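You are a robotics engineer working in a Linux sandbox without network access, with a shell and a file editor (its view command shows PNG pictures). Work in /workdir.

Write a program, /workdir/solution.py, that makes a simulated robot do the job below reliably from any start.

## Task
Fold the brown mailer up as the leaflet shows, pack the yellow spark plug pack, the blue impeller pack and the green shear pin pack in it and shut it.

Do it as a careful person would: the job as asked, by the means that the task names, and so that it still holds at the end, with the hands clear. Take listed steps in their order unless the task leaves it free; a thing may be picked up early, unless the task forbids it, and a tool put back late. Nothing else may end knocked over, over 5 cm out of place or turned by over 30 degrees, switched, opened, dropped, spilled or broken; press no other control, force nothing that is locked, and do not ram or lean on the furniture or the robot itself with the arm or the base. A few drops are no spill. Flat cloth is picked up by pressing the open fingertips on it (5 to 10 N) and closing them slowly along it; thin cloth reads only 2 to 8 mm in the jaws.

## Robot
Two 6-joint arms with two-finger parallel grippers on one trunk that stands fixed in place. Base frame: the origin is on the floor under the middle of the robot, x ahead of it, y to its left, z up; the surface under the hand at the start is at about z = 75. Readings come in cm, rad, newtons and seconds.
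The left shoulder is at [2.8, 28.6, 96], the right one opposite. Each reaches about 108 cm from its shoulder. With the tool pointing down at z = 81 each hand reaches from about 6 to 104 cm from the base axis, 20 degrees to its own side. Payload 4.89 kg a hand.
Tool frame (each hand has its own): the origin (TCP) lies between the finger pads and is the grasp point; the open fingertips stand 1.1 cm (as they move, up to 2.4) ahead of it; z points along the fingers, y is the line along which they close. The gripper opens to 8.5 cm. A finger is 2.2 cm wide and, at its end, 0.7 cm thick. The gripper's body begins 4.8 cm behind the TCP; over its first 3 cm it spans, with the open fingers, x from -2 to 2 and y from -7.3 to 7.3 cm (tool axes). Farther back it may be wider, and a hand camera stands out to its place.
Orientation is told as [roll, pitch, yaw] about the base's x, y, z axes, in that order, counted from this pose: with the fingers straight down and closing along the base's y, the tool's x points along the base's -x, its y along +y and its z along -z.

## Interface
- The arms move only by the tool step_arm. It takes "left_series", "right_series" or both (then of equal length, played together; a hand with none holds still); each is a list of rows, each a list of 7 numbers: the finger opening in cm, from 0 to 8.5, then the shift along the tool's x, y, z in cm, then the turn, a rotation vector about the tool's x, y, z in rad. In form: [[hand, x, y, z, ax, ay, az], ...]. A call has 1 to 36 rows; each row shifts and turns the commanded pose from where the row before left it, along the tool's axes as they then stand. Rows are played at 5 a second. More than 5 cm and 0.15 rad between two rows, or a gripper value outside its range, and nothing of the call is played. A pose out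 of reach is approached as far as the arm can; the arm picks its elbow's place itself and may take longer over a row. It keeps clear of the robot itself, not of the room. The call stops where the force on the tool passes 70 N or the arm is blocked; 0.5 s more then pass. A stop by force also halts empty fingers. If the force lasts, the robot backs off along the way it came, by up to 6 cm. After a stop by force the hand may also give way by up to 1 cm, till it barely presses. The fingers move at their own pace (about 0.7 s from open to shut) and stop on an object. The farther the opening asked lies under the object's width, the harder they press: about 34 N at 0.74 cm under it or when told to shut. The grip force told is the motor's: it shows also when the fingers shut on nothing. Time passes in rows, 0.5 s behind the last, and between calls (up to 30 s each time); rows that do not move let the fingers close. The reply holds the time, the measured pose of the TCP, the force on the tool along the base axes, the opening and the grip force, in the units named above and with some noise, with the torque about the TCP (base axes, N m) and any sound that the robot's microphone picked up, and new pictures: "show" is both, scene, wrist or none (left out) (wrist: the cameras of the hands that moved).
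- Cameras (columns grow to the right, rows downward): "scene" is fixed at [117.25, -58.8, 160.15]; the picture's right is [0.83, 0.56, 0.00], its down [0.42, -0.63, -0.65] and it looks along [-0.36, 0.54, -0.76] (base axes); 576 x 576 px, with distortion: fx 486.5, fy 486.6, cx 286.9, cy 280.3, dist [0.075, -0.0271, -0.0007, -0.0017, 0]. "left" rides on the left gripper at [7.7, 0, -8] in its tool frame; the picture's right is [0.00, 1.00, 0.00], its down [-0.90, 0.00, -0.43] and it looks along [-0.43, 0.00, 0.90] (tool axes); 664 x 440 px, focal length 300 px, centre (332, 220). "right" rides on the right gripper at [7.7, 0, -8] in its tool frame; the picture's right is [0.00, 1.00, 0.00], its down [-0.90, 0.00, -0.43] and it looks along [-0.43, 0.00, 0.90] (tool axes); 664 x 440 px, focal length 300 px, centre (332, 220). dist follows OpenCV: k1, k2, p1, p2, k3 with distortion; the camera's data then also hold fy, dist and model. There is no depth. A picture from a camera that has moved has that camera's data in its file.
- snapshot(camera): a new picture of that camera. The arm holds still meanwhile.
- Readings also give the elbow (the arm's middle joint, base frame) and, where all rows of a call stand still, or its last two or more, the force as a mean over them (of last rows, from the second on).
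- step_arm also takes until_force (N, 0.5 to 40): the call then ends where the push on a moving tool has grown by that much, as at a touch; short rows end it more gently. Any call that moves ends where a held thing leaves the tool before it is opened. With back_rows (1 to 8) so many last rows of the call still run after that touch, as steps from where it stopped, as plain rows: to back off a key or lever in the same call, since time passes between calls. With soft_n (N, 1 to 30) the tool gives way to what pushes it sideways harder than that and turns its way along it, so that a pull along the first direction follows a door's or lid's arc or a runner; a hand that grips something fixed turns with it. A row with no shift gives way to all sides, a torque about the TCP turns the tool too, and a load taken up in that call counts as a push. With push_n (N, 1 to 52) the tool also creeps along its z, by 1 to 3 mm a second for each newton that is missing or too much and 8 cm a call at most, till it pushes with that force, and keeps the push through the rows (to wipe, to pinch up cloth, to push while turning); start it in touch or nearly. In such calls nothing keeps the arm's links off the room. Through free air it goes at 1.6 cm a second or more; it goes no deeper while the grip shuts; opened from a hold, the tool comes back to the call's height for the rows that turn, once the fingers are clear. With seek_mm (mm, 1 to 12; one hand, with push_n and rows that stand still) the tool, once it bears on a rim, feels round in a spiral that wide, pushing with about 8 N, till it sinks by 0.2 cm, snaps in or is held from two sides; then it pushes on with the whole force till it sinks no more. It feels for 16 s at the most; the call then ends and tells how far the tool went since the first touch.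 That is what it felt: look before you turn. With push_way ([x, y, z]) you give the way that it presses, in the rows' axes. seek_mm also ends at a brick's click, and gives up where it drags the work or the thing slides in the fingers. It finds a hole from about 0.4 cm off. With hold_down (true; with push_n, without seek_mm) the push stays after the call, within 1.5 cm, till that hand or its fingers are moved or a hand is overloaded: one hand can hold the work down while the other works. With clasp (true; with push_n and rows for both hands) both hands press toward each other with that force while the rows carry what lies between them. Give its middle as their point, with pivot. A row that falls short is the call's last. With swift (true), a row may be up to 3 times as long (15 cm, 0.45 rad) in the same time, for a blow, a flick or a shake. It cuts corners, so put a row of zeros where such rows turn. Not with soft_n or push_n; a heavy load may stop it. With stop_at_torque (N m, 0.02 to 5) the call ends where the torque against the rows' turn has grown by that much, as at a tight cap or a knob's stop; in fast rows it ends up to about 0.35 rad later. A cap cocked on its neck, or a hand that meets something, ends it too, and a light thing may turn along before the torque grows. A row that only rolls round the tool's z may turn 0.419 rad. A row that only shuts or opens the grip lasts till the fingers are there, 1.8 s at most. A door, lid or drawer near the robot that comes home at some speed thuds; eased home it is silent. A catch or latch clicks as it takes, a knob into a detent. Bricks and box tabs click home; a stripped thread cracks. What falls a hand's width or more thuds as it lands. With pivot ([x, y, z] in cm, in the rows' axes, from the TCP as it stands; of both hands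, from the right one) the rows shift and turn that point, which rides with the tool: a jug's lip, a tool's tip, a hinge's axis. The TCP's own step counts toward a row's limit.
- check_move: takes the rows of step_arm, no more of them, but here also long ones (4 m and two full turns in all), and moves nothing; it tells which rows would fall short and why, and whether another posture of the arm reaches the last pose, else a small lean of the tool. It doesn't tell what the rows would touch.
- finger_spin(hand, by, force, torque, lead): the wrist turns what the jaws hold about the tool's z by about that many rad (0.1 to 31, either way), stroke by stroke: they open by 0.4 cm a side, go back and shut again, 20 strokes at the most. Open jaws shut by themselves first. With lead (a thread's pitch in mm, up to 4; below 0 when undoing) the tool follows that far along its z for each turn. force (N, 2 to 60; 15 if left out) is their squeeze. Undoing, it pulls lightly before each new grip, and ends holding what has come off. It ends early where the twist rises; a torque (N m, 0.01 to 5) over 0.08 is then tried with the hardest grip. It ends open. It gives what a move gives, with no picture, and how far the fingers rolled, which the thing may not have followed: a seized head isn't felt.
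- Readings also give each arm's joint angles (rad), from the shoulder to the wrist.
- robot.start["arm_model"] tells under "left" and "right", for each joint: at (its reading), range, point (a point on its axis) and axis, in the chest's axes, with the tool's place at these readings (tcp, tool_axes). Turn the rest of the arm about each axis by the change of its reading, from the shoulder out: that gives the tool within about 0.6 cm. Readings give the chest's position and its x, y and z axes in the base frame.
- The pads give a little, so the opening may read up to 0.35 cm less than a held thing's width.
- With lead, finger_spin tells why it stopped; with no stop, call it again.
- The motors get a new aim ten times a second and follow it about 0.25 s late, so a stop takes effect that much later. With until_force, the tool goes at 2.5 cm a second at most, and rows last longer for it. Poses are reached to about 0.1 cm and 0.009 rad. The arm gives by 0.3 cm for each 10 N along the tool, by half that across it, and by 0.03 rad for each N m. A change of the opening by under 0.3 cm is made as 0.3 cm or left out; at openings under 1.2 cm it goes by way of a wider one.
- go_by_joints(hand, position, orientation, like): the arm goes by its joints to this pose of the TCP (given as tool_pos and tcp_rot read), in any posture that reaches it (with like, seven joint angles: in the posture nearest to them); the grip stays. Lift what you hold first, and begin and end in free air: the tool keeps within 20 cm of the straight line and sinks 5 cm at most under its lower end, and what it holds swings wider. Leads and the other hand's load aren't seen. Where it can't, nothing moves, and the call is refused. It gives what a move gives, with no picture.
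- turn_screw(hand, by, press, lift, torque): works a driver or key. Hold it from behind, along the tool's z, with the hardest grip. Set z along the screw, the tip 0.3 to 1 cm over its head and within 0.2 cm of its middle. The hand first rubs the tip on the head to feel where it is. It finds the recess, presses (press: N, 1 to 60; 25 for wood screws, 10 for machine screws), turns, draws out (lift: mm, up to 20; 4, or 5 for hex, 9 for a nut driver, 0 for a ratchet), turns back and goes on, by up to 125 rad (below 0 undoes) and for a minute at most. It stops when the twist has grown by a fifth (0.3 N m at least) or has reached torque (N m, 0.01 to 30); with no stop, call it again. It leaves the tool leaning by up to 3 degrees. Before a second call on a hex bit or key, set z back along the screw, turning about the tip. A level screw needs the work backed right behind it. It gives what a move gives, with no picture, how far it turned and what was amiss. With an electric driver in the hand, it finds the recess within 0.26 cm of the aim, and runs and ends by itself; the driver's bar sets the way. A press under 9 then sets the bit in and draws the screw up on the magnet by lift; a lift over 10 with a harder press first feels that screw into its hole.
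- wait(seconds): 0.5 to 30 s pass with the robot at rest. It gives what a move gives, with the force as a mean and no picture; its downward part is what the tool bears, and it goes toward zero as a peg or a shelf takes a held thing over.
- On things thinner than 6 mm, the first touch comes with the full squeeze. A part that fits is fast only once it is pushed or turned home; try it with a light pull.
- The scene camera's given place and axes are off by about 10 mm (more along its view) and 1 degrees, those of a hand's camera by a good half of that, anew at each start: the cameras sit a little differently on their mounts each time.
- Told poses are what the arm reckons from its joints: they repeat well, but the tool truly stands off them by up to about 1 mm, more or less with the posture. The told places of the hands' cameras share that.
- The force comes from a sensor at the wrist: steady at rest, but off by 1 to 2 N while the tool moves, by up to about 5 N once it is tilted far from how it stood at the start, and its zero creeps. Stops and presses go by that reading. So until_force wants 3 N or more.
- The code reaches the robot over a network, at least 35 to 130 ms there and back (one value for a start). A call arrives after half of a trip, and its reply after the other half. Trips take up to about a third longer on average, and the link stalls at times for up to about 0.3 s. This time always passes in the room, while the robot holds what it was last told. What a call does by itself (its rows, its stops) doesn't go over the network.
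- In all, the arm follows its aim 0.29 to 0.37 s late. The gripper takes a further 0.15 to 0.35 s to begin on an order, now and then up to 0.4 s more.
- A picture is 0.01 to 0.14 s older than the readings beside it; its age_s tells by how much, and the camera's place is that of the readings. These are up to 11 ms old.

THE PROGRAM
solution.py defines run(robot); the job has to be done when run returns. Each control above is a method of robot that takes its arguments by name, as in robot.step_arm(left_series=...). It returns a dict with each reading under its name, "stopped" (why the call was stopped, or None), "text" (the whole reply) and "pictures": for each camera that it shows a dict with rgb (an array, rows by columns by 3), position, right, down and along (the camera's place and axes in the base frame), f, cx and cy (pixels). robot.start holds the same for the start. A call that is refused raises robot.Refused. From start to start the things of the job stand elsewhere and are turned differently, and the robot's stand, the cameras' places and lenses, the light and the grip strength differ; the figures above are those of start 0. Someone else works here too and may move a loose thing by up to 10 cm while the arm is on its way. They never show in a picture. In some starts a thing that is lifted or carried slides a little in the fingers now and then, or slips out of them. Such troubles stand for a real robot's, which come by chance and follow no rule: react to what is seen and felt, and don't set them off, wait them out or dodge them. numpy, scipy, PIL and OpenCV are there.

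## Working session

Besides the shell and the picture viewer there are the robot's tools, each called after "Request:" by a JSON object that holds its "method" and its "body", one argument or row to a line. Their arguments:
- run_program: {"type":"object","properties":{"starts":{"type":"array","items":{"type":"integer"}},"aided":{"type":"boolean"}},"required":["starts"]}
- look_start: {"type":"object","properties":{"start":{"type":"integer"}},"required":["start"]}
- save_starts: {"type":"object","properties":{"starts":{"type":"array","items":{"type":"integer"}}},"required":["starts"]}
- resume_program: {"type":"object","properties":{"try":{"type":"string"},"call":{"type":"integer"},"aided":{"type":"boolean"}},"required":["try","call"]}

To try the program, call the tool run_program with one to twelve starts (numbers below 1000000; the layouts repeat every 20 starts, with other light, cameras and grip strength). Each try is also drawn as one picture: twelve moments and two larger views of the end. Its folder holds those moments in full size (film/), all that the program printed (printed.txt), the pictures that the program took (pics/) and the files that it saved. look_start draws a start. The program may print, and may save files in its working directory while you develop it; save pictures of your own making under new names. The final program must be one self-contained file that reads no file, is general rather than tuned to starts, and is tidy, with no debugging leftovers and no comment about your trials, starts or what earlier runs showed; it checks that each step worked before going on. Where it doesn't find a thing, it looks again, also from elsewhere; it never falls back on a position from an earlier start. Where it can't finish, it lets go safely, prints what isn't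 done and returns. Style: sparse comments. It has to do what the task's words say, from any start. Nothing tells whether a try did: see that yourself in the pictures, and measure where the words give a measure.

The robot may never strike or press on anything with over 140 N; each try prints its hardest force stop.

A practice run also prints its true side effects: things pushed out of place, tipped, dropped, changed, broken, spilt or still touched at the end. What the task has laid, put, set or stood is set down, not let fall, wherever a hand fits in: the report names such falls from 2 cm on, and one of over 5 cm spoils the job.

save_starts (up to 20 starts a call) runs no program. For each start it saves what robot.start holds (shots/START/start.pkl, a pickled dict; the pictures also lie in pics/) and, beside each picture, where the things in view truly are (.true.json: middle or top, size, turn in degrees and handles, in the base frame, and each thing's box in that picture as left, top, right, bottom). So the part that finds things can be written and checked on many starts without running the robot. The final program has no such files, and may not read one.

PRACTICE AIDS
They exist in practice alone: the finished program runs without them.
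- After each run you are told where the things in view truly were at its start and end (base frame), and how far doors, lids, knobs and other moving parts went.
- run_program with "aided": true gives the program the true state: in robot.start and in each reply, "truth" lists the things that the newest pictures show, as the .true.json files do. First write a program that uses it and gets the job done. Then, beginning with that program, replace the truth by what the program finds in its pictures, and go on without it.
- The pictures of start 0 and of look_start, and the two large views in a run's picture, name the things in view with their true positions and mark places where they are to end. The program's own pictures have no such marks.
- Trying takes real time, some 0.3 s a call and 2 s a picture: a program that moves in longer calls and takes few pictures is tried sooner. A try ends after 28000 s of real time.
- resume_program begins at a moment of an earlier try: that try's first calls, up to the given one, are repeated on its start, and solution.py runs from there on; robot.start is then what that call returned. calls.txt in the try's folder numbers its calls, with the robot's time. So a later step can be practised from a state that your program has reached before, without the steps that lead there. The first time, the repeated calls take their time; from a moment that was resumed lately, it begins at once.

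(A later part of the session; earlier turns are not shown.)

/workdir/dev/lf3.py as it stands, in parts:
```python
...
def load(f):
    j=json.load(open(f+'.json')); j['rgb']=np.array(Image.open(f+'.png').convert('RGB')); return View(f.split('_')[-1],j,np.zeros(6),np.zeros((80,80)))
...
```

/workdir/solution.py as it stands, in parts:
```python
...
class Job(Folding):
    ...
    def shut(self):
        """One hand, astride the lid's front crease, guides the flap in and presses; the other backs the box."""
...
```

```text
truly, parts that move: brown mailer lid turns from 90 (shut) to 0 (open) degrees: -0 at the start, -0 to 90 on the way, 90 at the end; brown mailer tuck flap turns from 90 (shut) to 0 (open) degrees: -0 at the start, -0 to 111.9 on the way, 89.6 at the end; brown mailer left lid wing turns from 90 (shut) to 0 (open) degrees: 0 at the start, 0 to 90 on the way, 89 at the end; brown mailer right lid wing turns from 90 (shut) to 0 (open) degrees: 0 at the start, 0 to 89.8 on the way, 89 at the end; brown mailer back wall turns from 90 (shut) to 0 (open) degrees: -0 at the start, -0 to 91.2 on the way, 91.2 at the end; brown mailer left back ear turns from 90 (shut) to 0 (open) degrees: 0 at the start, -24.9 to 148.5 on the way, 89.6 at the end; brown mailer right back ear turns from 90 (shut) to 0 (open) degrees: 0 at the start, -23.6 to 148.1 on the way, 89.6 at the end; brown mailer right inner wall turns from 90 (shut) to 0 (open) degrees: 0 at the start, 0 to 107.9 on the way, 97.1 at the end
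the mailer is packed and shut

start 204: the program ran to its end; ended at 565 s after 289 calls; force stops 0; side effects: none; picture: runs/078_start204/film.png
truly, at the start (base frame, cm): brown mailer middle [47.2, 10.4, 75.1], turned -117.0 degrees; yellow spark plug pack middle [59.1, -21.8, 77.1], turned -90.0 degrees; brown mailer inside top [47.6, 10.2, 75.3], turned -117.0 degrees; blue impeller pack middle [52.1, -21.8, 77.2], turned -90.0 degrees; green shear pin pack middle [44.1, -21.7, 76.9], turned -90.0 degrees; brown mailer left back ear middle [61.1, 17.7, 75.1], turned to 0.0 degrees (shut 90.0, open 0.0); brown mailer left outer wall middle [53.3, 22.5, 75.1], turned to 0.0 degrees (shut 90.0, open 0.0); brown mailer left wall top middle [54.9, 25.6, 75.1], turned to 0.0 degrees (shut 90.0, open 0.0); brown mailer left inner wall middle [56.4, 28.7, 75.1], turned to 0.0 degrees (shut 90.0, open 0.0); spares board middle [50.6, -21.7, 75.4], turned -90.0 degrees; brown mailer left lid wing middle [69.0, 12.4, 75.1], turned to 0.0 degrees (shut 90.0, open 0.0); brown mailer back wall middle [55.5, 6.2, 75.1], turned to -0.0 degrees (shut 90.0, open 0.0); brown mailer left front ear middle [44.8, 25.9, 75.1], turned to -0.0 degrees (shut 90.0, open 0.0); brown mailer lid middle [63.7, 2.1, 75.1], turned to -0.0 degrees (shut 90.0, open 0.0); brown mailer front wall middle [38.9, 14.6, 75.1], turned to 0.0 degrees (shut 90.0, open 0.0); brown mailer right lid wing middle [58.6, -8.2, 75.1], turned to 0.0 degrees (shut 90.0, open 0.0)
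truly, at the end (base frame, cm): brown mailer left wall top middle [59.1, 28.5, 81.5], turned to 80.5 degrees (shut 90.0, open 0.0); brown mailer right wall top middle [53.8, 9.1, 81.5], turned to 81.4 degrees (shut 90.0, open 0.0); brown mailer left outer wall middle [59.2, 28.8, 78.3], turned to 89.6 degrees (shut 90.0, open 0.0); brown mailer right outer wall middle [53.7, 8.8, 78.3], turned to 89.6 degrees (shut 90.0, open 0.0); brown mailer left lid wing middle [58.9, 27.7, 79.0], turned to 89.0 degrees (shut 90.0, open 0.0); brown mailer left inner wall middle [59.0, 28.1, 78.5], turned to 98.7 degrees (shut 90.0, open 0.0); brown mailer right lid wing middle [54.0, 9.9, 79.0], turned to 89.0 degrees (shut 90.0, open 0.0); brown mailer right inner wall middle [53.9, 9.5, 78.5], turned to 97.9 degrees (shut 90.0, open 0.0); spares board middle [50.6, -21.7, 75.4], turned -90.0 degrees; brown mailer lid middle [56.5, 18.8, 81.4], turned to 89.7 degrees (shut 90.0, open 0.0); brown mailer tuck flap middle [50.8, 20.4, 78.4], turned to 89.9 degrees (shut 90.0, open 0.0); brown mailer front wall middle [50.5, 20.4, 78.3], turned to 89.2 degrees (shut 90.0, open 0.0); brown mailer back wall middle [62.3, 17.2, 78.3], turned to 91.2 degrees (shut 90.0, open 0.0)
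truly, parts that move: brown mailer left back ear turns from 90 (shut) to 0 (open) degrees: 0 at the start, -25.6 to 148.5 on the way, 89.6 at the end; brown mailer left outer wall turns from 90 (shut) to 0 (open) degrees: 0 at the start, 0 to 90.5 on the way, 89.6 at the end; brown mailer left wall top turns from 90 (shut) to 0 (open) degrees: 0 at the start, -0.5 to 91.1 on the way, 80.5 at the end; brown mailer left inner wall turns from 90 (shut) to 0 (open) degrees: 0 at the start, 0 to 106.3 on the way, 98.7 at the end; brown mailer left lid wing turns from 90 (shut) to 0 (open) degrees: 0 at the start, 0 to 89.1 on the way, 89 at the end; brown mailer back wall turns from 90 (shut) to 0 (open) degrees: -0 at the start, -0 to 91.2 on the way, 91.2 at the end; brown mailer left front ear turns from 90 (shut) to 0 (open) degrees: -0 at the start, -20.7 to 149.7 on the way, 89.5 at the end; brown mailer lid turns from 90 (shut) to 0 (open) degrees: -0 at the start, -0 to 89.7 on the way, 89.7 at the end
the mailer is packed and shut

start 205: the program ran to its end; ended at 589 s after 305 calls; force stops 0; side effects: none; picture: runs/078_start205/film.png
truly, at the start (base frame, cm): brown mailer middle [53.8, 8.4, 75.1], turned -66.0 degrees; yellow spark plug pack middle [68.4, -24.3, 77.1], turned -91.0 degrees; brown mailer inside top [54.2, 8.6, 75.3], turned -66.0 degrees; blue impeller pack middle [61.4, -24.1, 77.2], turned -91.0 degrees; green shear pin pack middle [53.4, -24.0, 76.9], turned -91.0 degrees; brown mailer back wall middle [62.3, 12.2, 75.1], turned to -0.0 degrees (shut 90.0, open 0.0); brown mailer left outer wall middle [48.4, 20.8, 75.1], turned to 0.0 degrees (shut 90.0, open 0.0); brown mailer front wall middle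 [45.3, 4.7, 75.1], turned to 0.0 degrees (shut 90.0, open 0.0); brown mailer left back ear middle [57.1, 23.8, 75.1], turned to 0.0 degrees (shut 90.0, open 0.0); spares board middle [59.9, -24.1, 75.4], turned -91.0 degrees; brown mailer left wall top middle [47.0, 24.0, 75.1], turned to 0.0 degrees (shut 90.0, open 0.0); brown mailer left front ear middle [40.3, 16.4, 75.1], turned to -0.0 degrees (shut 90.0, open 0.0); brown mailer right outer wall middle [59.2, -3.9, 75.1], turned to 0.0 degrees (shut 90.0, open 0.0); brown mailer lid middle [70.7, 15.8, 75.1], turned to -0.0 degrees (shut 90.0, open 0.0); brown mailer right back ear middle [67.3, 0.4, 75.1], turned to 0.0 degrees (shut 90.0, open 0.0); used spark plug middle [72.4, -54.5, 79.4], turned -180.0 degrees
truly, at the end (base frame, cm): brown mailer right wall top middle [58.4, 3.5, 81.5], turned to 89.3 degrees (shut 90.0, open 0.0); brown mailer left wall top middle [64.0, 22.8, 81.5], turned to 89.7 degrees (shut 90.0, open 0.0); brown mailer right outer wall middle [58.3, 3.2, 78.3], turned to 89.6 degrees (shut 90.0, open 0.0); brown mailer left outer wall middle [64.1, 23.1, 78.3], turned to 89.6 degrees (shut 90.0, open 0.0); brown mailer right lid wing middle [58.6, 4.3, 79.0], turned to 89.0 degrees (shut 90.0, open 0.0); brown mailer right inner wall middle [58.5, 3.9, 78.4], turned to 90.0 degrees (shut 90.0, open 0.0); brown mailer left lid wing middle [63.8, 22.0, 79.0], turned to 89.0 degrees (shut 90.0, open 0.0); brown mailer left inner wall middle [63.9, 22.4, 78.4], turned to 89.7 degrees (shut 90.0, open 0.0); spares board middle [59.9, -24.1, 75.4], turned -91.0 degrees; brown mailer lid middle [61.3, 13.1, 81.3], turned to 90.2 degrees (shut 90.0, open 0.0); brown mailer tuck flap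 middle [55.6, 14.8, 78.4], turned to 89.4 degrees (shut 90.0, open 0.0); brown mailer front wall middle [55.3, 14.9, 78.3], turned to 89.2 degrees (shut 90.0, open 0.0); brown mailer back wall middle [67.1, 11.4, 78.3], turned to 91.2 degrees (shut 90.0, open 0.0)
truly, parts that move: brown mailer back wall turns from 90 (shut) to 0 (open) degrees: -0 at the start, -0 to 91.2 on the way, 91.2 at the end; brown mailer left outer wall turns from 90 (shut) to 0 (open) degrees: 0 at the start, 0 to 90.4 on the way, 89.6 at the end; brown mailer front wall turns from 90 (shut) to 0 (open) degrees: 0 at the start, 0 to 144.8 on the way, 89.2 at the end; brown mailer left back ear turns from 90 (shut) to 0 (open) degrees: 0 at the start, -24.5 to 147.3 on the way, 89.6 at the end; brown mailer left wall top turns from 90 (shut) to 0 (open) degrees: 0 at the start, -0.5 to 91.1 on the way, 89.7 at the end; brown mailer left front ear turns from 90 (shut) to 0 (open) degrees: -0 at the start, -23.4 to 149 on the way, 89.5 at the end; brown mailer right outer wall turns from 90 (shut) to 0 (open) degrees: 0 at the start, 0 to 90.4 on the way, 89.6 at the end; brown mailer lid turns from 90 (shut) to 0 (open) degrees: -0 at the start, -0 to 90.2 on the way, 90.2 at the end
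packing the yellow spark plug pack: a finger landed on something
the mailer is packed and shut

start 206: the program ran to its end; ended at 550 s after 279 calls; force stops 0; side effects: none; picture: runs/078_start206/film.png
truly, at the start (base frame, cm): brown mailer middle [57.8, 31.9, 75.1], turned -64.0 degrees; yellow spark plug pack middle [49.5, 0.7, 77.1], turned 81.0 degrees; brown mailer inside top [58.2, 32.1, 75.3], turned -64.0 degrees; blue impeller pack middle [56.4, -0.3, 77.2], turned 81.0 degrees; green shear pin pack middle [64.3, -1.5, 76.9], turned 81.0 degrees; brown mailer left outer wall middle [51.9, 44.1, 75.1], turned to 0.0 degrees (shut 90.0, open 0.0); brown mailer left back ear middle [60.5, 47.4, 75.1], turned to 0.0 degrees (shut 90.0, open 0.0); brown mailer left wall top middle [50.4, 47.2, 75.1], turned to 0.0 degrees (shut 90.0, open 0.0); brown mailer left inner wall middle [48.9, 50.3, 75.1], turned to 0.0 degrees (shut 90.0, open 0.0); brown mailer back wall middle [66.2, 36.0, 75.1], turned to -0.0 degrees (shut 90.0, open 0.0); brown mailer left front ear middle [44.0, 39.4, 75.1], turned to -0.0 degrees (shut 90.0, open 0.0); brown mailer left lid wing middle [69.4, 50.4, 75.1], turned to 0.0 degrees (shut 90.0, open 0.0); brown mailer front wall middle [49.5, 27.9, 75.1], turned to 0.0 degrees (shut 90.0, open 0.0); brown mailer lid middle [74.4, 40.0, 75.1], turned to 0.0 degrees (shut 90.0, open 0.0); spares board middle [57.9, -0.5, 75.4], turned 81.0 degrees; brown mailer right back ear middle [71.6, 24.5, 75.1], turned to 0.0 degrees (shut 90.0, open 0.0)
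truly, at the end (base frame, cm): brown mailer right wall top middle [59.3, 18.4, 81.5], turned to 81.7 degrees (shut 90.0, open 0.0); spares board middle [57.9, -0.5, 75.4], turned 81.0 degrees; brown mailer left wall top middle [65.0, 37.6, 81.5], turned to 86.1 degrees (shut 90.0, open 0.0); brown mailer right outer wall middle [59.2, 18.1, 78.3], turned to 89.6 degrees (shut 90.0, open 0.0); brown mailer left outer wall middle [65.1, 37.9, 78.3], turned to 89.6 degrees (shut 90.0, open 0.0); brown mailer right inner wall middle [59.4, 18.8, 78.4], turned to 97.6 degrees (shut 90.0, open 0.0); brown mailer right lid wing middle [59.5, 19.1, 78.9], turned to 89.0 degrees (shut 90.0, open 0.0); brown mailer left inner wall middle [64.9, 37.2, 78.4], turned to 93.2 degrees (shut 90.0, open 0.0); brown mailer left lid wing middle [64.8, 36.8, 78.9], turned to 89.0 degrees (shut 90.0, open 0.0); brown mailer lid middle [62.2, 28.0, 81.2], turned to 90.8 degrees (shut 90.0, open 0.0); brown mailer front wall middle [56.2, 29.8, 78.3], turned to 89.2 degrees (shut 90.0, open 0.0); brown mailer back wall middle [68.0, 26.2, 78.3], turned to 91.2 degrees (shut 90.0, open 0.0)
truly, parts that move: brown mailer left outer wall turns from 90 (shut) to 0 (open) degrees: 0 at the start, 0 to 90.4 on the way, 89.6 at the end; brown mailer left back ear turns from 90 (shut) to 0 (open) degrees: 0 at the start, -24.1 to 145.1 on the way, 89.6 at the end; brown mailer left wall top turns from 90 (shut) to 0 (open) degrees: 0 at the start, -0.4 to 87.2 on the way, 86.1 at the end; brown mailer left inner wall turns from 90 (shut) to 0 (open) degrees: 0 at the start, 0 to 116 on the way, 93.2 at the end; brown mailer back wall turns from 90 (shut) to 0 (open) degrees: -0 at the start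, -0 to 146.2 on the way, 91.2 at the end; brown mailer left front ear turns from 90 (shut) to 0 (open) degrees: -0 at the start, -23.5 to 149.2 on the way, 89.5 at the end; brown mailer left lid wing turns from 90 (shut) to 0 (open) degrees: 0 at the start, 0 to 91.2 on the way, 89 at the end; brown mailer front wall turns from 90 (shut) to 0 (open) degrees: 0 at the start, 0 to 144.8 on the way, 89.2 at the end
the mailer is packed and shut

start 208: the program ran to its end; ended at 567 s after 292 calls; force stops 0; side effects: none; picture: runs/078_start208/film.png
truly, at the start (base frame, cm): brown mailer middle [52.8, 30.9, 75.1], turned -103.0 degrees; yellow spark plug pack middle [65.0, -8.4, 77.1], turned -90.0 degrees; brown mailer inside top [53.2, 30.8, 75.3], turned -103.0 degrees; blue impeller pack middle [58.0, -8.4, 77.2], turned -90.0 degrees; green shear pin pack middle [50.0, -8.5, 76.9], turned -90.0 degrees; spares board middle [56.5, -8.4, 75.4], turned -90.0 degrees; brown mailer left back ear middle [64.7, 41.1, 75.1], turned to 0.0 degrees (shut 90.0, open 0.0); brown mailer left lid wing middle [73.5, 37.8, 75.1], turned to 0.0 degrees (shut 90.0, open 0.0); brown mailer back wall middle [61.9, 28.7, 75.1], turned to -0.0 degrees (shut 90.0, open 0.0); brown mailer lid middle [70.8, 26.6, 75.1], turned to -0.0 degrees (shut 90.0, open 0.0); brown mailer left outer wall middle [55.9, 44.0, 75.1], turned to 0.0 degrees (shut 90.0, open 0.0); brown mailer left wall top middle [56.7, 47.4, 75.1], turned to 0.0 degrees (shut 90.0, open 0.0); brown mailer left inner wall middle [57.5, 50.7, 75.1], turned to 0.0 degrees (shut 90.0, open 0.0); brown mailer tuck flap middle [79.3, 24.6, 75.1], turned to -0.0 degrees (shut 90.0, open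 0.0); mailer leaflet middle [95.1, 31.0, 88.3], turned -82.0 degrees; used spark plug middle [67.4, -39.5, 79.4], turned 180.0 degrees
truly, at the end (base frame, cm): brown mailer right wall top middle [56.2, 13.8, 81.5], turned to 81.7 degrees (shut 90.0, open 0.0); brown mailer left wall top middle [62.3, 32.9, 81.5], turned to 81.0 degrees (shut 90.0, open 0.0); brown mailer right outer wall middle [56.1, 13.5, 78.3], turned to 89.6 degrees (shut 90.0, open 0.0); brown mailer left outer wall middle [62.4, 33.2, 78.3], turned to 89.6 degrees (shut 90.0, open 0.0); brown mailer right inner wall middle [56.3, 14.1, 78.4], turned to 97.6 degrees (shut 90.0, open 0.0); brown mailer right lid wing middle [56.5, 14.5, 78.9], turned to 89.0 degrees (shut 90.0, open 0.0); brown mailer left inner wall middle [62.1, 32.5, 78.5], turned to 98.3 degrees (shut 90.0, open 0.0); spares board middle [56.5, -8.4, 75.4], turned -90.0 degrees; brown mailer lid middle [59.3, 23.3, 81.2], turned to 91.0 degrees (shut 90.0, open 0.0); brown mailer front wall middle [53.3, 25.2, 78.3], turned to 89.2 degrees (shut 90.0, open 0.0); brown mailer back wall middle [65.0, 21.5, 78.3], turned to 91.2 degrees (shut 90.0, open 0.0); mailer leaflet middle [95.1, 31.0, 88.3], turned -82.0 degrees
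truly, parts that move: brown mailer left back ear turns from 90 (shut) to 0 (open) degrees: 0 at the start, -24.7 to 147.8 on the way, 89.6 at the end; brown mailer left lid wing turns from 90 (shut) to 0 (open) degrees: 0 at the start, 0 to 90.1 on the way, 89 at the end; brown mailer back wall turns from 90 (shut) to 0 (open) degrees: -0 at the start, -0 to 91.2 on the way, 91.2 at the end; brown mailer lid turns from 90 (shut) to 0 (open) degrees: -0 at the start, -0 to 91 on the way, 91 at the end; brown mailer left outer wall turns from 90 (shut) to 0 (open) degrees: 0 at the start, 0 to 90.4 on the way, 89.6 at the end; brown mailer left wall top turns from 90 (shut) to 0 (open) degrees: 0 at the start, -0.5 to 81.7 on the way, 81 at the end; brown mailer left inner wall turns from 90 (shut) to 0 (open) degrees: 0 at the start, 0 to 111.6 on the way, 98.3 at the end; brown mailer tuck flap turns from 90 (shut) to 0 (open) degrees: -0 at the start, -1 to 109.9 on the way, 88.6 at the end
the mailer is packed and shut

start 209: the program ran to its end; ended at 551 s after 277 calls; force stops 0; side effects: none; picture: runs/078_start209/film.png
truly, at the start (base frame, cm): brown mailer middle [45.9, 22.9, 75.1], turned -77.0 degrees; yellow spark plug pack middle [39.9, -10.3, 77.1], turned 88.0 degrees; brown mailer inside top [46.3, 23.0, 75.3], turned -77.0 degrees; blue impeller pack middle [46.9, -10.5, 77.2], turned 88.0 degrees; green shear pin pack middle [54.9, -10.8, 76.9], turned 88.0 degrees; brown mailer lid middle [63.8, 27.2, 75.1], turned to -0.0 degrees (shut 90.0, open 0.0); brown mailer left lid wing middle [61.2, 38.4, 75.1], turned to 0.0 degrees (shut 90.0, open 0.0); brown mailer tuck flap middle [72.4, 29.2, 75.1], turned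 to -0.0 degrees (shut 90.0, open 0.0); spares board middle [48.4, -10.6, 75.4], turned 88.0 degrees; used spark plug middle [62.4, -44.5, 79.4], turned 180.0 degrees; brown mailer back wall middle [54.9, 25.1, 75.1], turned to -0.0 degrees (shut 90.0, open 0.0); used spark plug middle [66.0, -44.5, 79.4], turned 180.0 degrees; brown mailer left back ear middle [51.8, 37.4, 75.1], turned to 0.0 degrees (shut 90.0, open 0.0); spark plug block middle [62.4, -44.5, 76.5], turned 180.0 degrees; mailer leaflet middle [89.6, 26.5, 88.3], turned -91.0 degrees; brown mailer right lid wing middle [66.6, 16.0, 75.1], turned to 0.0 degrees (shut 90.0, open 0.0)
truly, at the end (base frame, cm): spares board middle [48.4, -10.6, 75.4], turned 88.0 degrees; brown mailer right wall top middle [52.9, 9.6, 81.5], turned to 81.3 degrees (shut 90.0, open 0.0); brown mailer left wall top middle [58.8, 28.7, 81.5], turned to 82.3 degrees (shut 90.0, open 0.0); brown mailer right outer wall middle [52.8, 9.3, 78.3], turned to 89.6 degrees (shut 90.0, open 0.0); brown mailer right inner wall middle [53.0, 9.9, 78.5], turned to 98.0 degrees (shut 90.0, open 0.0); brown mailer left outer wall middle [58.9, 29.1, 78.3], turned to 89.6 degrees (shut 90.0, open 0.0); brown mailer right lid wing middle [53.1, 10.3, 78.9], turned to 89.0 degrees (shut 90.0, open 0.0); brown mailer left inner wall middle [58.7, 28.4, 78.4], turned to 97.0 degrees (shut 90.0, open 0.0); brown mailer left lid wing middle [58.6, 28.0, 78.9], turned to 89.0 degrees (shut 90.0, open 0.0); brown mailer lid middle [55.9, 19.2, 81.3], turned to 90.5 degrees (shut 90.0, open 0.0); brown mailer front wall middle [49.9, 21.0, 78.3], turned to 89.1 degrees (shut 90.0, open 0.0); brown mailer tuck flap middle [50.2, 20.9, 78.3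], turned to 89.1 degrees (shut 90.0, open 0.0); brown mailer back wall middle [61.7, 17.4, 78.3], turned to 91.2 degrees (shut 90.0, open 0.0); mailer leaflet middle [89.6, 26.5, 88.3], turned -91.0 degrees
truly, parts that move: brown mailer lid turns from 90 (shut) to 0 (open) degrees: -0 at the start, -0 to 90.5 on the way, 90.5 at the end; brown mailer left lid wing turns from 90 (shut) to 0 (open) degrees: 0 at the start, 0 to 90.4 on the way, 89 at the end; brown mailer tuck flap turns from 90 (shut) to 0 (open) degrees: -0 at the start, -1 to 112.1 on the way, 89.1 at the end; brown mailer back wall turns from 90 (shut) to 0 (open) degrees: -0 at the start, -0 to 146.4 on the way, 91.2 at the end; brown mailer left back ear turns from 90 (shut) to 0 (open) degrees: 0 at the start, -24.5 to 147.8 on the way, 89.6 at the end; brown mailer right lid wing turns from 90 (shut) to 0 (open) degrees: 0 at the start, 0 to 89.6 on the way, 89 at the end; brown mailer left wall top turns from 90 (shut) to 0 (open) degrees: 0 at the start, -0.5 to 83 on the way, 82.3 at the end; brown mailer left outer wall turns from 90 (shut) to 0 (open) degrees: 0 at the start, 0 to 90.5 on the way, 89.6 at the end
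the mailer is packed and shut

start 210: the program ran to its end; ended at 548 s after 276 calls; force stops 0; side effects: none; picture: runs/078_start210/film.png
truly, at the start (base frame, cm): brown mailer middle [51.6, 18.5, 75.1], turned -94.0 degrees; yellow spark plug pack middle [66.2, -22.4, 77.1], turned -89.0 degrees; brown mailer inside top [52.0, 18.5, 75.3], turned -94.0 degrees; blue impeller pack middle [59.2, -22.5, 77.2], turned -89.0 degrees; green shear pin pack middle [51.2, -22.6, 76.9], turned -89.0 degrees; brown mailer left lid wing middle [70.8, 28.9, 75.1], turned to 0.0 degrees (shut 90.0, open 0.0); brown mailer lid middle [70.0, 17.4, 75.1], turned to 0.0 degrees (shut 90.0, open 0.0); brown mailer left back ear middle [61.5, 30.7, 75.1], turned to 0.0 degrees (shut 90.0, open 0.0); brown mailer back wall middle [60.9, 18.0, 75.1], turned to -0.0 degrees (shut 90.0, open 0.0); brown mailer tuck flap middle [78.7, 16.9, 75.1], turned to -0.0 degrees (shut 90.0, open 0.0); brown mailer left outer wall middle [52.4, 32.0, 75.1], turned to 0.0 degrees (shut 90.0, open 0.0); mailer leaflet middle [94.3, 16.5, 88.3], turned -107.0 degrees; brown mailer right lid wing middle [69.4, 5.9, 75.1], turned to 0.0 degrees (shut 90.0, open 0.0); brown mailer left wall top middle [52.6, 35.5, 75.1], turned to 0.0 degrees (shut 90.0, open 0.0); brown mailer left inner wall middle [52.8, 38.9, 75.1], turned to 0.0 degrees (shut 90.0, open 0.0); brown mailer right back ear middle [59.9, 5.3, 75.1], turned to 0.0 degrees (shut 90.0, open 0.0)
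truly, at the end (base frame, cm): brown mailer right wall top middle [57.6, 4.6, 81.5], turned to 81.5 degrees (shut 90.0, open 0.0); brown mailer left wall top middle [63.3, 23.8, 81.5], turned to 84.8 degrees (shut 90.0, open 0.0); brown mailer right outer wall middle [57.5, 4.3, 78.3], turned to 89.6 degrees (shut 90.0, open 0.0); brown mailer left outer wall middle [63.4, 24.1, 78.3], turned to 89.6 degrees (shut 90.0, open 0.0); brown mailer right lid wing middle [57.8, 5.4, 79.0], turned to 89.0 degrees (shut 90.0, open 0.0); brown mailer right inner wall middle [57.7, 5.0, 78.4], turned to 97.7 degrees (shut 90.0, open 0.0); brown mailer left lid wing middle [63.0, 23.1, 79.0], turned to 89.0 degrees (shut 90.0, open 0.0); brown mailer left inner wall middle [63.2, 23.5, 78.4], turned to 94.5 degrees (shut 90.0, open 0.0); spares board middle [57.7, -22.5, 75.4], turned -89.0 degrees; brown mailer lid middle [60.4, 14.2, 81.4], turned to 89.7 degrees (shut 90.0, open 0.0); brown mailer tuck flap middle [54.8, 15.9, 78.4], turned to 89.9 degrees (shut 90.0, open 0.0); brown mailer front wall middle [54.5, 16.0, 78.3], turned to 89.1 degrees (shut 90.0, open 0.0); brown mailer back wall middle [66.3, 12.5, 78.3], turned to 91.2 degrees (shut 90.0, open 0.0); mailer leaflet middle [94.3, 16.5, 88.3], turned -107.0 degrees
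truly, parts that move: brown mailer left lid wing turns from 90 (shut) to 0 (open) degrees: 0 at the start, 0 to 90.6 on the way, 89 at the end; brown mailer lid turns from 90 (shut) to 0 (open) degrees: 0 at the start, 0 to 89.7 on the way, 89.7 at the end; brown mailer left back ear turns from 90 (shut) to 0 (open) degrees: 0 at the start, -24.1 to 146.8 on the way, 89.6 at the end; brown mailer back wall turns from 90 (shut) to 0 (open) degrees: -0 at the start, -0 to 146.2 on the way, 91.2 at the end; brown mailer tuck flap turns from 90 (shut) to 0 (open) degrees: -0 at the start, -1 to 111.8 on the way, 89.9 at the end; brown mailer left outer wall turns from 90 (shut) to 0 (open) degrees: 0 at the start, 0 to 90.4 on the way, 89.6 at the end; brown mailer right lid wing turns from 90 (shut) to 0 (open) degrees: 0 at the start, 0 to 89 on the way, 89 at the end; brown mailer left wall top turns from 90 (shut) to 0 (open) degrees: 0 at the start, -0.5 to 85.8 on the way, 84.8 at the end
the mailer is packed and shut

start 212: the program ran to its end; ended at 537 s after 279 calls; force stops 0; side effects: none; picture: runs/078_start212/film.png
truly, at the start (base frame, cm): brown mailer middle [51.5, 23.4, 75.1], turned -44.0 degrees; yellow spark plug pack middle [36.2, -10.9, 77.1], turned 95.0 degrees; brown mailer inside top [51.8, 23.7, 75.3], turned -44.0 degrees; blue impeller pack middle [43.2, -10.3, 77.2], turned 95.0 degrees; green shear pin pack middle [51.2, -9.5, 76.9], turned 95.0 degrees; spares board middle [44.7, -10.1, 75.4], turned 95.0 degrees; brown mailer lid middle [64.3, 36.7, 75.1], turned to 0.0 degrees (shut 90.0, open 0.0); brown mailer back wall middle [58.0, 30.1, 75.1], turned to -0.0 degrees (shut 90.0, open 0.0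); brown mailer right lid wing middle [72.7, 28.7, 75.1], turned to 0.0 degrees (shut 90.0, open 0.0); brown mailer right back ear middle [67.1, 21.1, 75.1], turned to 0.0 degrees (shut 90.0, open 0.0); brown mailer tuck flap middle [70.4, 43.0, 75.1], turned to -0.0 degrees (shut 90.0, open 0.0); brown mailer right front ear middle [54.3, 7.9, 75.1], turned to -0.0 degrees (shut 90.0, open 0.0); brown mailer left lid wing middle [56.1, 44.7, 75.1], turned to 0.0 degrees (shut 90.0, open 0.0); brown mailer right outer wall middle [61.3, 14.0, 75.1], turned to 0.0 degrees (shut 90.0, open 0.0); brown mailer left back ear middle [48.7, 38.8, 75.1], turned to 0.0 degrees (shut 90.0, open 0.0); brown mailer right inner wall middle [66.2, 9.2, 75.1], turned to 0.0 degrees (shut 90.0, open 0.0)
truly, at the end (base frame, cm): spares board middle [44.7, -10.1, 75.4], turned 95.0 degrees; brown mailer right wall top middle [56.5, 4.6, 81.5], turned to 81.4 degrees (shut 90.0, open 0.0); brown mailer left wall top middle [62.6, 23.7, 81.5], turned to 81.9 degrees (shut 90.0, open 0.0); brown mailer right outer wall middle [56.4, 4.3, 78.3], turned to 89.6 degrees (shut 90.0, open 0.0); brown mailer left outer wall middle [62.7, 24.0, 78.3], turned to 89.6 degrees (shut 90.0, open 0.0); brown mailer right lid wing middle [56.7, 5.4, 79.0], turned to 89.0 degrees (shut 90.0, open 0.0); brown mailer right inner wall middle [56.6, 5.0, 78.5], turned to 97.9 degrees (shut 90.0, open 0.0); brown mailer left lid wing middle [62.3, 23.0, 79.0], turned to 89.0 degrees (shut 90.0, open 0.0); brown mailer left inner wall middle [62.5, 23.4, 78.4], turned to 97.4 degrees (shut 90.0, open 0.0); brown mailer lid middle [59.6, 14.2, 81.3], turned to 90.1 degrees (shut 90.0, open 0.0); brown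 mailer tuck flap middle [53.9, 16.0, 78.4], turned to 89.5 degrees (shut 90.0, open 0.0); brown mailer front wall middle [53.6, 16.1, 78.3], turned to 89.1 degrees (shut 90.0, open 0.0); brown mailer back wall middle [65.3, 12.3, 78.3], turned to 91.2 degrees (shut 90.0, open 0.0); mailer leaflet middle [89.6, 7.0, 88.3], turned -106.0 degrees
truly, parts that move: brown mailer lid turns from 90 (shut) to 0 (open) degrees: 0 at the start, 0 to 90.1 on the way, 90.1 at the end; brown mailer back wall turns from 90 (shut) to 0 (open) degrees: -0 at the start, -0 to 146.1 on the way, 91.2 at the end; brown mailer right lid wing turns from 90 (shut) to 0 (open) degrees: 0 at the start, 0 to 89.9 on the way, 89 at the end; brown mailer right back ear turns from 90 (shut) to 0 (open) degrees: 0 at the start, -23.5 to 150.8 on the way, 89.6 at the end; brown mailer tuck flap turns from 90 (shut) to 0 (open) degrees: -0 at the start, -0.9 to 111.8 on the way, 89.5 at the end; brown mailer right front ear turns from 90 (shut) to 0 (open) degrees: -0 at the start, -27.9 to 145.2 on the way, 89.5 at the end; brown mailer left lid wing turns from 90 (shut) to 0 (open) degrees: 0 at the start, 0 to 90.6 on the way, 89 at the end; brown mailer right outer wall turns from 90 (shut) to 0 (open) degrees: 0 at the start, 0 to 90.4 on the way, 89.6 at the end
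the mailer is packed and shut

start 213: the program ran to its end; ended at 598 s after 310 calls; force stops 0; side effects: none; picture: runs/078_start213/film.png
truly, at the start (base frame, cm): brown mailer middle [52.8, 14.6, 75.1], turned -63.0 degrees; yellow spark plug pack middle [71.2, -16.8, 77.1], turned -89.0 degrees; brown mailer inside top [53.2, 14.8, 75.3], turned -63.0 degrees; blue impeller pack middle [64.2, -16.9, 77.2], turned -89.0 degrees; green shear pin pack middle [56.2, -17.1, 76.9], turned -89.0 degrees; spares board middle [62.7, -16.9, 75.4], turned -89.0 degrees; brown mailer back wall middle [61.1, 18.9, 75.1], turned to -0.0 degrees (shut 90.0, open 0.0); brown mailer lid middle [69.2, 23.1, 75.1], turned to -0.0 degrees (shut 90.0, open 0.0); brown mailer right back ear middle [66.9, 7.6, 75.1], turned to 0.0 degrees (shut 90.0, open 0.0); used spark plug middle [72.4, -49.5, 79.4], turned 180.0 degrees; brown mailer left back ear middle [55.1, 30.2, 75.1], turned to 0.0 degrees (shut 90.0, open 0.0); brown mailer right lid wing middle [74.6, 12.9, 75.1], turned to 0.0 degrees (shut 90.0, open 0.0); brown mailer right outer wall middle [59.1, 2.7, 75.1], turned to 0.0 degrees (shut 90.0, open 0.0); brown mailer left lid wing middle [64.0, 33.4, 75.1], turned to 0.0 degrees (shut 90.0, open 0.0); used spark plug middle [76.0, -49.5, 79.4], turned 180.0 degrees; brown mailer left outer wall middle [46.6, 26.6, 75.1], turned to 0.0 degrees (shut 90.0, open 0.0)
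truly, at the end (base frame, cm): brown mailer right wall top middle [58.4, 5.5, 81.5], turned to 82.1 degrees (shut 90.0, open 0.0); brown mailer left wall top middle [64.1, 24.7, 81.5], turned to 83.6 degrees (shut 90.0, open 0.0); brown mailer right outer wall middle [58.3, 5.2, 78.3], turned to 89.6 degrees (shut 90.0, open 0.0); brown mailer left outer wall middle [64.2, 25.0, 78.3], turned to 89.6 degrees (shut 90.0, open 0.0); brown mailer right lid wing middle [58.6, 6.2, 79.0], turned to 89.0 degrees (shut 90.0, open 0.0); brown mailer right inner wall middle [58.5, 5.9, 78.4], turned to 97.2 degrees (shut 90.0, open 0.0); brown mailer left lid wing middle [63.9, 24.0, 79.0], turned to 89.0 degrees (shut 90.0, open 0.0); brown mailer left inner wall middle [64.0, 24.3, 78.4], turned to 95.7 degrees (shut 90.0, open 0.0); spares board middle [62.7, -16.9, 75.4], turned -89.0 degrees; brown mailer lid middle [61.3, 15.1, 81.4], turned to 89.6 degrees (shut 90.0, open 0.0); brown mailer tuck flap middle [55.6, 16.8, 78.5], turned to 90.0 degrees (shut 90.0, open 0.0); brown mailer front wall middle [55.3, 16.9, 78.3], turned to 89.2 degrees (shut 90.0, open 0.0); brown mailer back wall middle [67.1, 13.4, 78.3], turned to 91.2 degrees (shut 90.0, open 0.0)
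truly, parts that move: brown mailer back wall turns from 90 (shut) to 0 (open) degrees: -0 at the start, -0 to 146.4 on the way, 91.2 at the end; brown mailer lid turns from 90 (shut) to 0 (open) degrees: -0 at the start, -0 to 89.6 on the way, 89.6 at the end; brown mailer right back ear turns from 90 (shut) to 0 (open) degrees: 0 at the start, -24 to 146.9 on the way, 89.6 at the end; brown mailer left back ear turns from 90 (shut) to 0 (open) degrees: 0 at the start, -24.6 to 148.5 on the way, 89.6 at the end; brown mailer right lid wing turns from 90 (shut) to 0 (open) degrees: 0 at the start, 0 to 89.4 on the way, 89 at the end; brown mailer right outer wall turns from 90 (shut) to 0 (open) degrees: 0 at the start, 0 to 90.4 on the way, 89.6 at the end; brown mailer left lid wing turns from 90 (shut) to 0 (open) degrees: 0 at the start, 0 to 90.8 on the way, 89 at the end; brown mailer left outer wall turns from 90 (shut) to 0 (open) degrees: 0 at the start, 0 to 90.4 on the way, 89.6 at the end
packing the green shear pin pack: a finger landed on something
the mailer is packed and shut

start 215: the program ran to its end; ended at 571 s after 278 calls; force stops 0; side effects: none; picture: runs/078_start215/film.png
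truly, at the start (base frame, cm): brown mailer middle [51.5, 4.6, 75.1], turned -127.0 degrees; yellow spark plug pack middle [58.4, -30.0, 77.1], turned -91.0 degrees; brown mailer inside top [51.8, 4.3, 75.3], turned -127.0 degrees; blue impeller pack middle [51.4, -29.9, 77.2], turned -91.0 degrees; green shear pin pack middle [43.4, -29.7, 76.9], turned -91.0 degrees; brown mailer left wall top middle [61.7, 18.2, 75.1], turned to 0.0 degrees (shut 90.0, open 0.0); brown mailer left inner wall middle [63.7, 20.9, 75.1], turned to 0.0 degrees (shut 90.0, open 0.0); brown mailer left outer wall middle [59.6, 15.4, 75.1], turned to 0.0 degrees (shut 90.0, open 0.0); brown mailer left back ear middle [66.5, 9.3, 75.1], turned to 0.0 degrees (shut 90.0, open 0.0); brown mailer left front ear middle [51.8, 20.3, 75.1], turned to -0.0 degrees (shut 90.0, open 0.0); brown mailer left lid wing middle [73.2, 2.7, 75.1], turned to 0.0 degrees (shut 90.0, open 0.0); mailer leaflet middle [91.4, 12.4, 88.3], turned -90.0 degrees; brown mailer back wall middle [58.9, -1.0, 75.1], turned to -0.0 degrees (shut 90.0, open 0.0); brown mailer front wall middle [44.1, 10.1, 75.1], turned to 0.0 degrees (shut 90.0, open 0.0); brown mailer lid middle [66.2, -6.5, 75.1], turned to 0.0 degrees (shut 90.0, open 0.0); spares board middle [49.9, -29.9, 75.4], turned -91.0 degrees
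truly, at the end (base frame, cm): brown mailer left wall top middle [60.5, 16.6, 81.5], turned to 86.9 degrees (shut 90.0, open 0.0); brown mailer right wall top middle [54.9, -2.6, 81.5], turned to 81.1 degrees (shut 90.0, open 0.0); brown mailer left outer wall middle [60.6, 16.9, 78.3], turned to 89.6 degrees (shut 90.0, open 0.0); brown mailer right outer wall middle [54.8, -2.9, 78.3], turned to 89.6 degrees (shut 90.0, open 0.0); brown mailer left inner wall middle [60.4, 16.3, 78.4], turned to 92.5 degrees (shut 90.0, open 0.0); brown mailer left lid wing middle [60.3, 15.9, 78.9], turned to 89.0 degrees (shut 90.0, open 0.0); brown mailer right inner wall middle [55.0, -2.3, 78.5], turned to 98.2 degrees (shut 90.0, open 0.0); brown mailer right lid wing middle [55.1, -1.9, 78.9], turned to 89.0 degrees (shut 90.0, open 0.0); spares board middle [49.9, -29.9, 75.4], turned -91.0 degrees; brown mailer lid middle [57.7, 7.0, 81.2], turned to 91.0 degrees (shut 90.0, open 0.0); brown mailer front wall middle [51.7, 8.7, 78.3], turned to 89.2 degrees (shut 90.0, open 0.0); brown mailer tuck flap middle [52.0, 8.7, 78.2], turned to 88.6 degrees (shut 90.0, open 0.0); brown mailer back wall middle [63.5, 5.3, 78.3], turned to 91.2 degrees (shut 90.0, open 0.0); mailer leaflet middle [91.4, 12.4, 88.3], turned -90.0 degrees
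truly, parts that move: brown mailer left wall top turns from 90 (shut) to 0 (open) degrees: 0 at the start, -0.5 to 88.1 on the way, 86.9 at the end; brown mailer left inner wall turns from 90 (shut) to 0 (open) degrees: 0 at the start, 0 to 118.6 on the way, 92.5 at the end; brown mailer left outer wall turns from 90 (shut) to 0 (open) degrees: 0 at the start, 0 to 90.4 on the way, 89.6 at the end; brown mailer left back ear turns from 90 (shut) to 0 (open) degrees: 0 at the start, -25 to 151 on the way, 89.6 at the end; brown mailer left front ear turns from 90 (shut) to 0 (open) degrees: -0 at the start, -27.9 to 147.5 on the way, 89.5 at the end; brown mailer left lid wing turns from 90 (shut) to 0 (open) degrees: 0 at the start, 0 to 89.2 on the way, 89 at the end; brown mailer back wall turns from 90 (shut) to 0 (open) degrees: -0 at the start, -0 to 91.2 on the way, 91.2 at the end; brown mailer front wall turns from 90 (shut) to 0 (open) degrees: 0 at the start, 0 to 146.9 on the way, 89.2 at the end
the mailer is packed and shut
```

```bash
cd /workdir && rm -rf src_078 && cp -r src src_078 && cp solution.py solution_078.py && ls runs/078_start201/pics | grep png | tail -n 16 | tr '\n' ' '; python3 - <<'EOF'
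import cv2, numpy as np, glob
S=[200,201,202,204,205,206,208,209,210,212,213,215]
def sheet(idx,name):
    ims=[]
    for s in S:
        f=[p for p in sorted(glob.glob(f'/workdir/runs/078_start{s}/pics/*.png'))]
        if s==200: f=f[:-2]
        im=cv2.imread(f[idx]); im=cv2.resize(im,(415,275),interpolation=cv2.INTER_AREA)
        cv2.putText(im,f'{s} {f[idx].split("/")[-1][:-4]}',(5,18),0,0.6,(0,0,255),2); ims.append(im)
    cv2.imwrite(name,np.vstack([np.hstack(ims[i:i+4]) for i in (0,4,8)]))
sheet(-10,'/tmp/open.png'); sheet(-2,'/tmp/shut.png')
EOF
```

```text
257_right.png 259_right.png 266_right.png 267_left.png 274_right.png 280_left.png 289_right.png 290_left.png 293_right.png 294_left.png 305_right.png 306_left.png 316_right.png 317_left.png 328_right.png 329_left.png 
```

View /tmp/open.png

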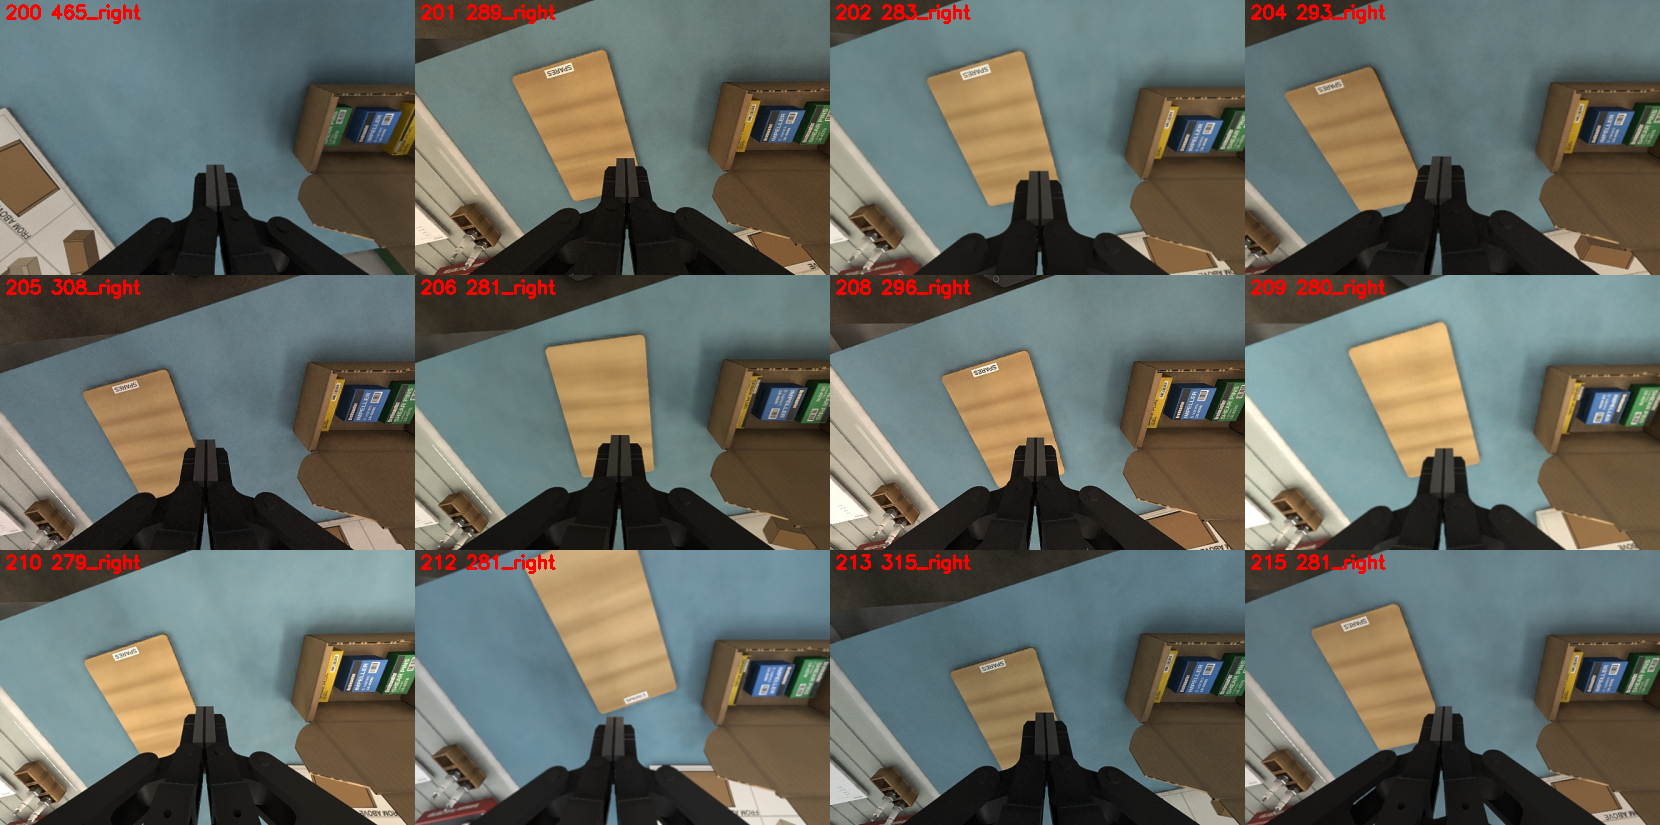

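View /tmp/shut.png

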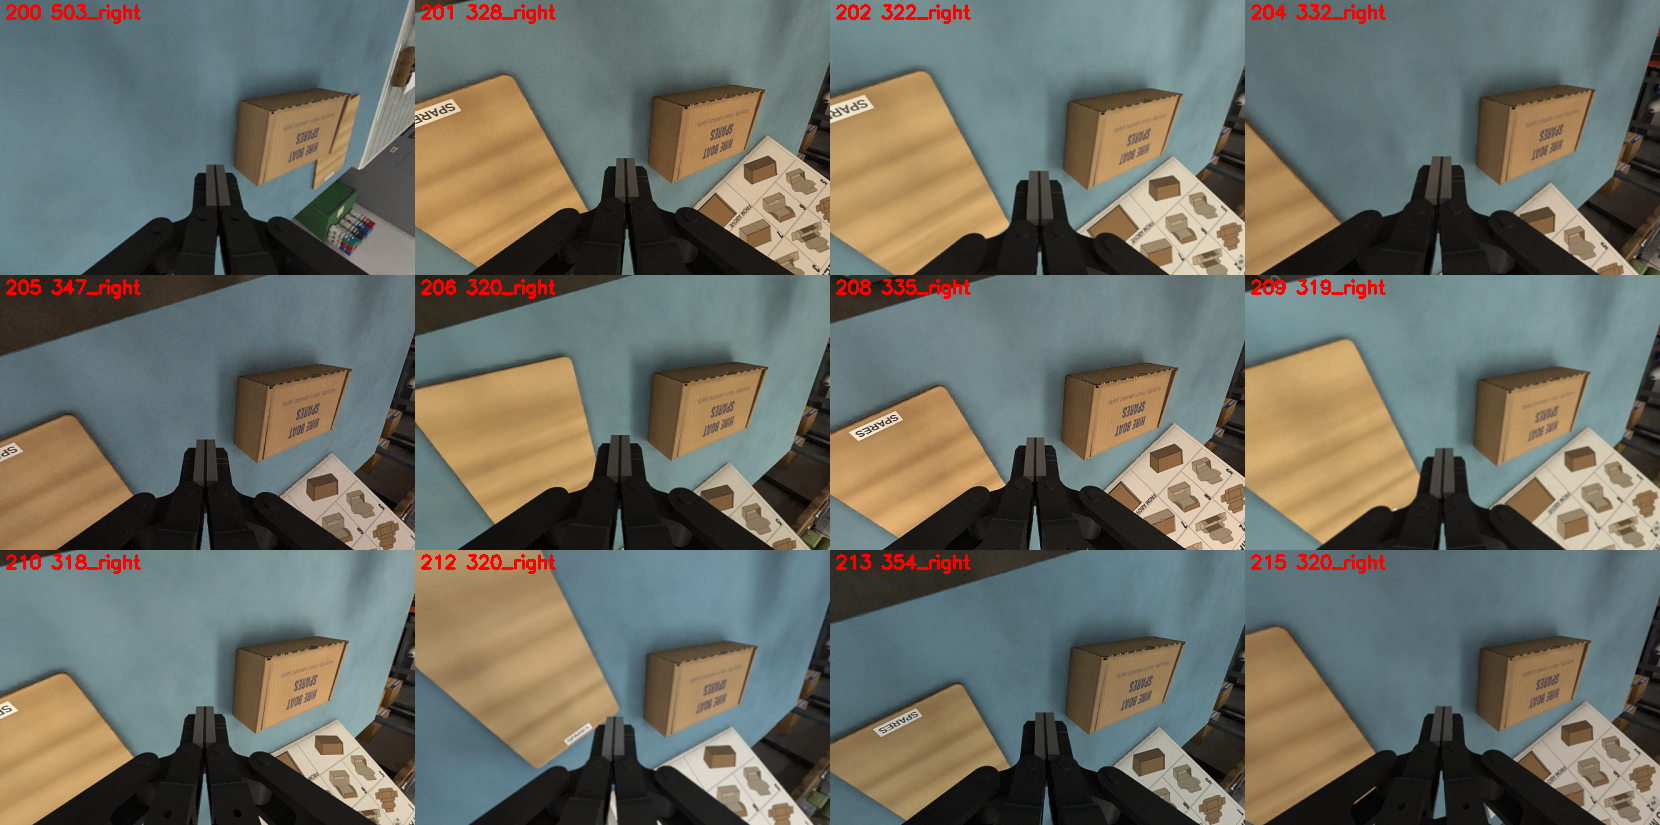

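```bash
cd /workdir && python3 - <<'EOF'
import json,glob,numpy as np
for s in (200,205,213):
    L=[]
    for p in sorted(glob.glob(f'runs/078_start{s}/pics/*.json')):
        j=json.load(open(p)); n=p.split('/')[-1][:-5]
        L.append((n,np.round(j['position']).astype(int).tolist()))
    print(s,[x for x in L if int(x[0][:3])>(385 if s==200 else 205)][:22])
EOF
```

```text
200 [('387_right', [41, -42, 105]), ('388_left', [41, 10, 106]), ('390_left', [91, 24, 97]), ('392_left', [94, 26, 97]), ('394_left', [94, 26, 90]), ('400_left', [41, 4, 89]), ('401_right', [41, -42, 105]), ('410_left', [42, -16, 97]), ('413_left', [76, 24, 97]), ('415_left', [76, 24, 90]), ('421_left', [41, 4, 89]), ('422_right', [41, -42, 105]), ('431_left', [43, -16, 97]), ('434_left', [83, 24, 97]), ('436_left', [83, 24, 90]), ('442_left', [42, 4, 89]), ('443_right', [41, -42, 105]), ('451_left', [42, -16, 97]), ('456_left', [47, 11, 96]), ('465_right', [48, -29, 105]), ('466_left', [62, 21, 105]), ('469_right', [55, -30, 107])]
205 [('211_right', [53, -34, 97]), ('213_right', [53, -34, 90]), ('220_right', [41, -7, 89]), ('221_left', [41, 39, 105]), ('230_right', [42, 13, 97]), ('233_right', [69, -34, 97]), ('235_right', [68, -34, 90]), ('245_right', [41, -13, 105]), ('246_left', [41, 39, 105]), ('248_right', [68, -34, 97]), ('250_right', [66, -36, 97]), ('255_right', [68, -36, 97]), ('257_right', [68, -37, 90]), ('264_right', [41, -7, 89]), ('265_left', [41, 39, 105]), ('273_right', [42, 13, 97]), ('277_right', [61, -34, 97]), ('279_right', [61, -34, 90]), ('285_right', [42, -7, 89]), ('286_left', [41, 39, 105]), ('294_right', [43, 13, 97]), ('299_left', [46, 40, 96])]
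213 [('206_right', [46, 1, 93]), ('217_right', [44, 6, 102]), ('224_right', [57, -27, 97]), ('226_right', [57, -27, 90]), ('236_right', [41, -6, 105]), ('237_left', [41, 46, 105]), ('239_right', [57, -26, 97]), ('241_right', [54, -27, 97]), ('243_right', [54, -27, 90]), ('249_right', [41, 0, 89]), ('250_left', [41, 46, 105]), ('259_right', [43, 20, 97]), ('262_right', [72, -26, 97]), ('264_right', [72, -26, 90]), ('271_right', [42, 0, 89]), ('272_left', [41, 46, 105]), ('280_right', [43, 20, 97]), ('284_right', [64, -26, 97]), ('286_right', [65, -26, 90]), ('292_right', [42, 0, 89]), ('293_left', [41, 46, 105]), ('301_right', [43, 20, 97])]
```

```bash
cd /workdir && python3 - <<'EOF'
import cv2,glob,json,numpy as np
print([(p.split('/')[-1][:-5],np.round(json.load(open(p))['position']).astype(int).tolist()) for p in sorted(glob.glob('runs/078_start200/pics/3[5-9]*.json'))])
R=[(200,['376_left','378_left','390_left','392_left']),(205,['233_right','235_right','248_right','255_right']),(213,['224_right','226_right','239_right','241_right'])]
rows=[]
for s,ns in R:
    ims=[]
    for n in ns:
        f=glob.glob(f'runs/078_start{s}/pics/{n}.png')
        im=cv2.imread(f[0]) if f else np.zeros((440,664,3),np.uint8)
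        im=cv2.resize(im,(415,275),interpolation=cv2.INTER_AREA); cv2.putText(im,f'{s} {n}',(5,18),0,0.6,(0,0,255),2); ims.append(im)
    rows.append(np.hstack(ims))
cv2.imwrite('/tmp/land.png',np.vstack(rows))
EOF
```

```text
[('352_right', [45, -49, 94]), ('357_right', [45, -35, 93]), ('369_right', [43, -30, 101]), ('375_left', [91, 24, 97]), ('378_left', [91, 24, 90]), ('387_right', [41, -42, 105]), ('388_left', [41, 10, 106]), ('390_left', [91, 24, 97]), ('392_left', [94, 26, 97]), ('394_left', [94, 26, 90])]
```

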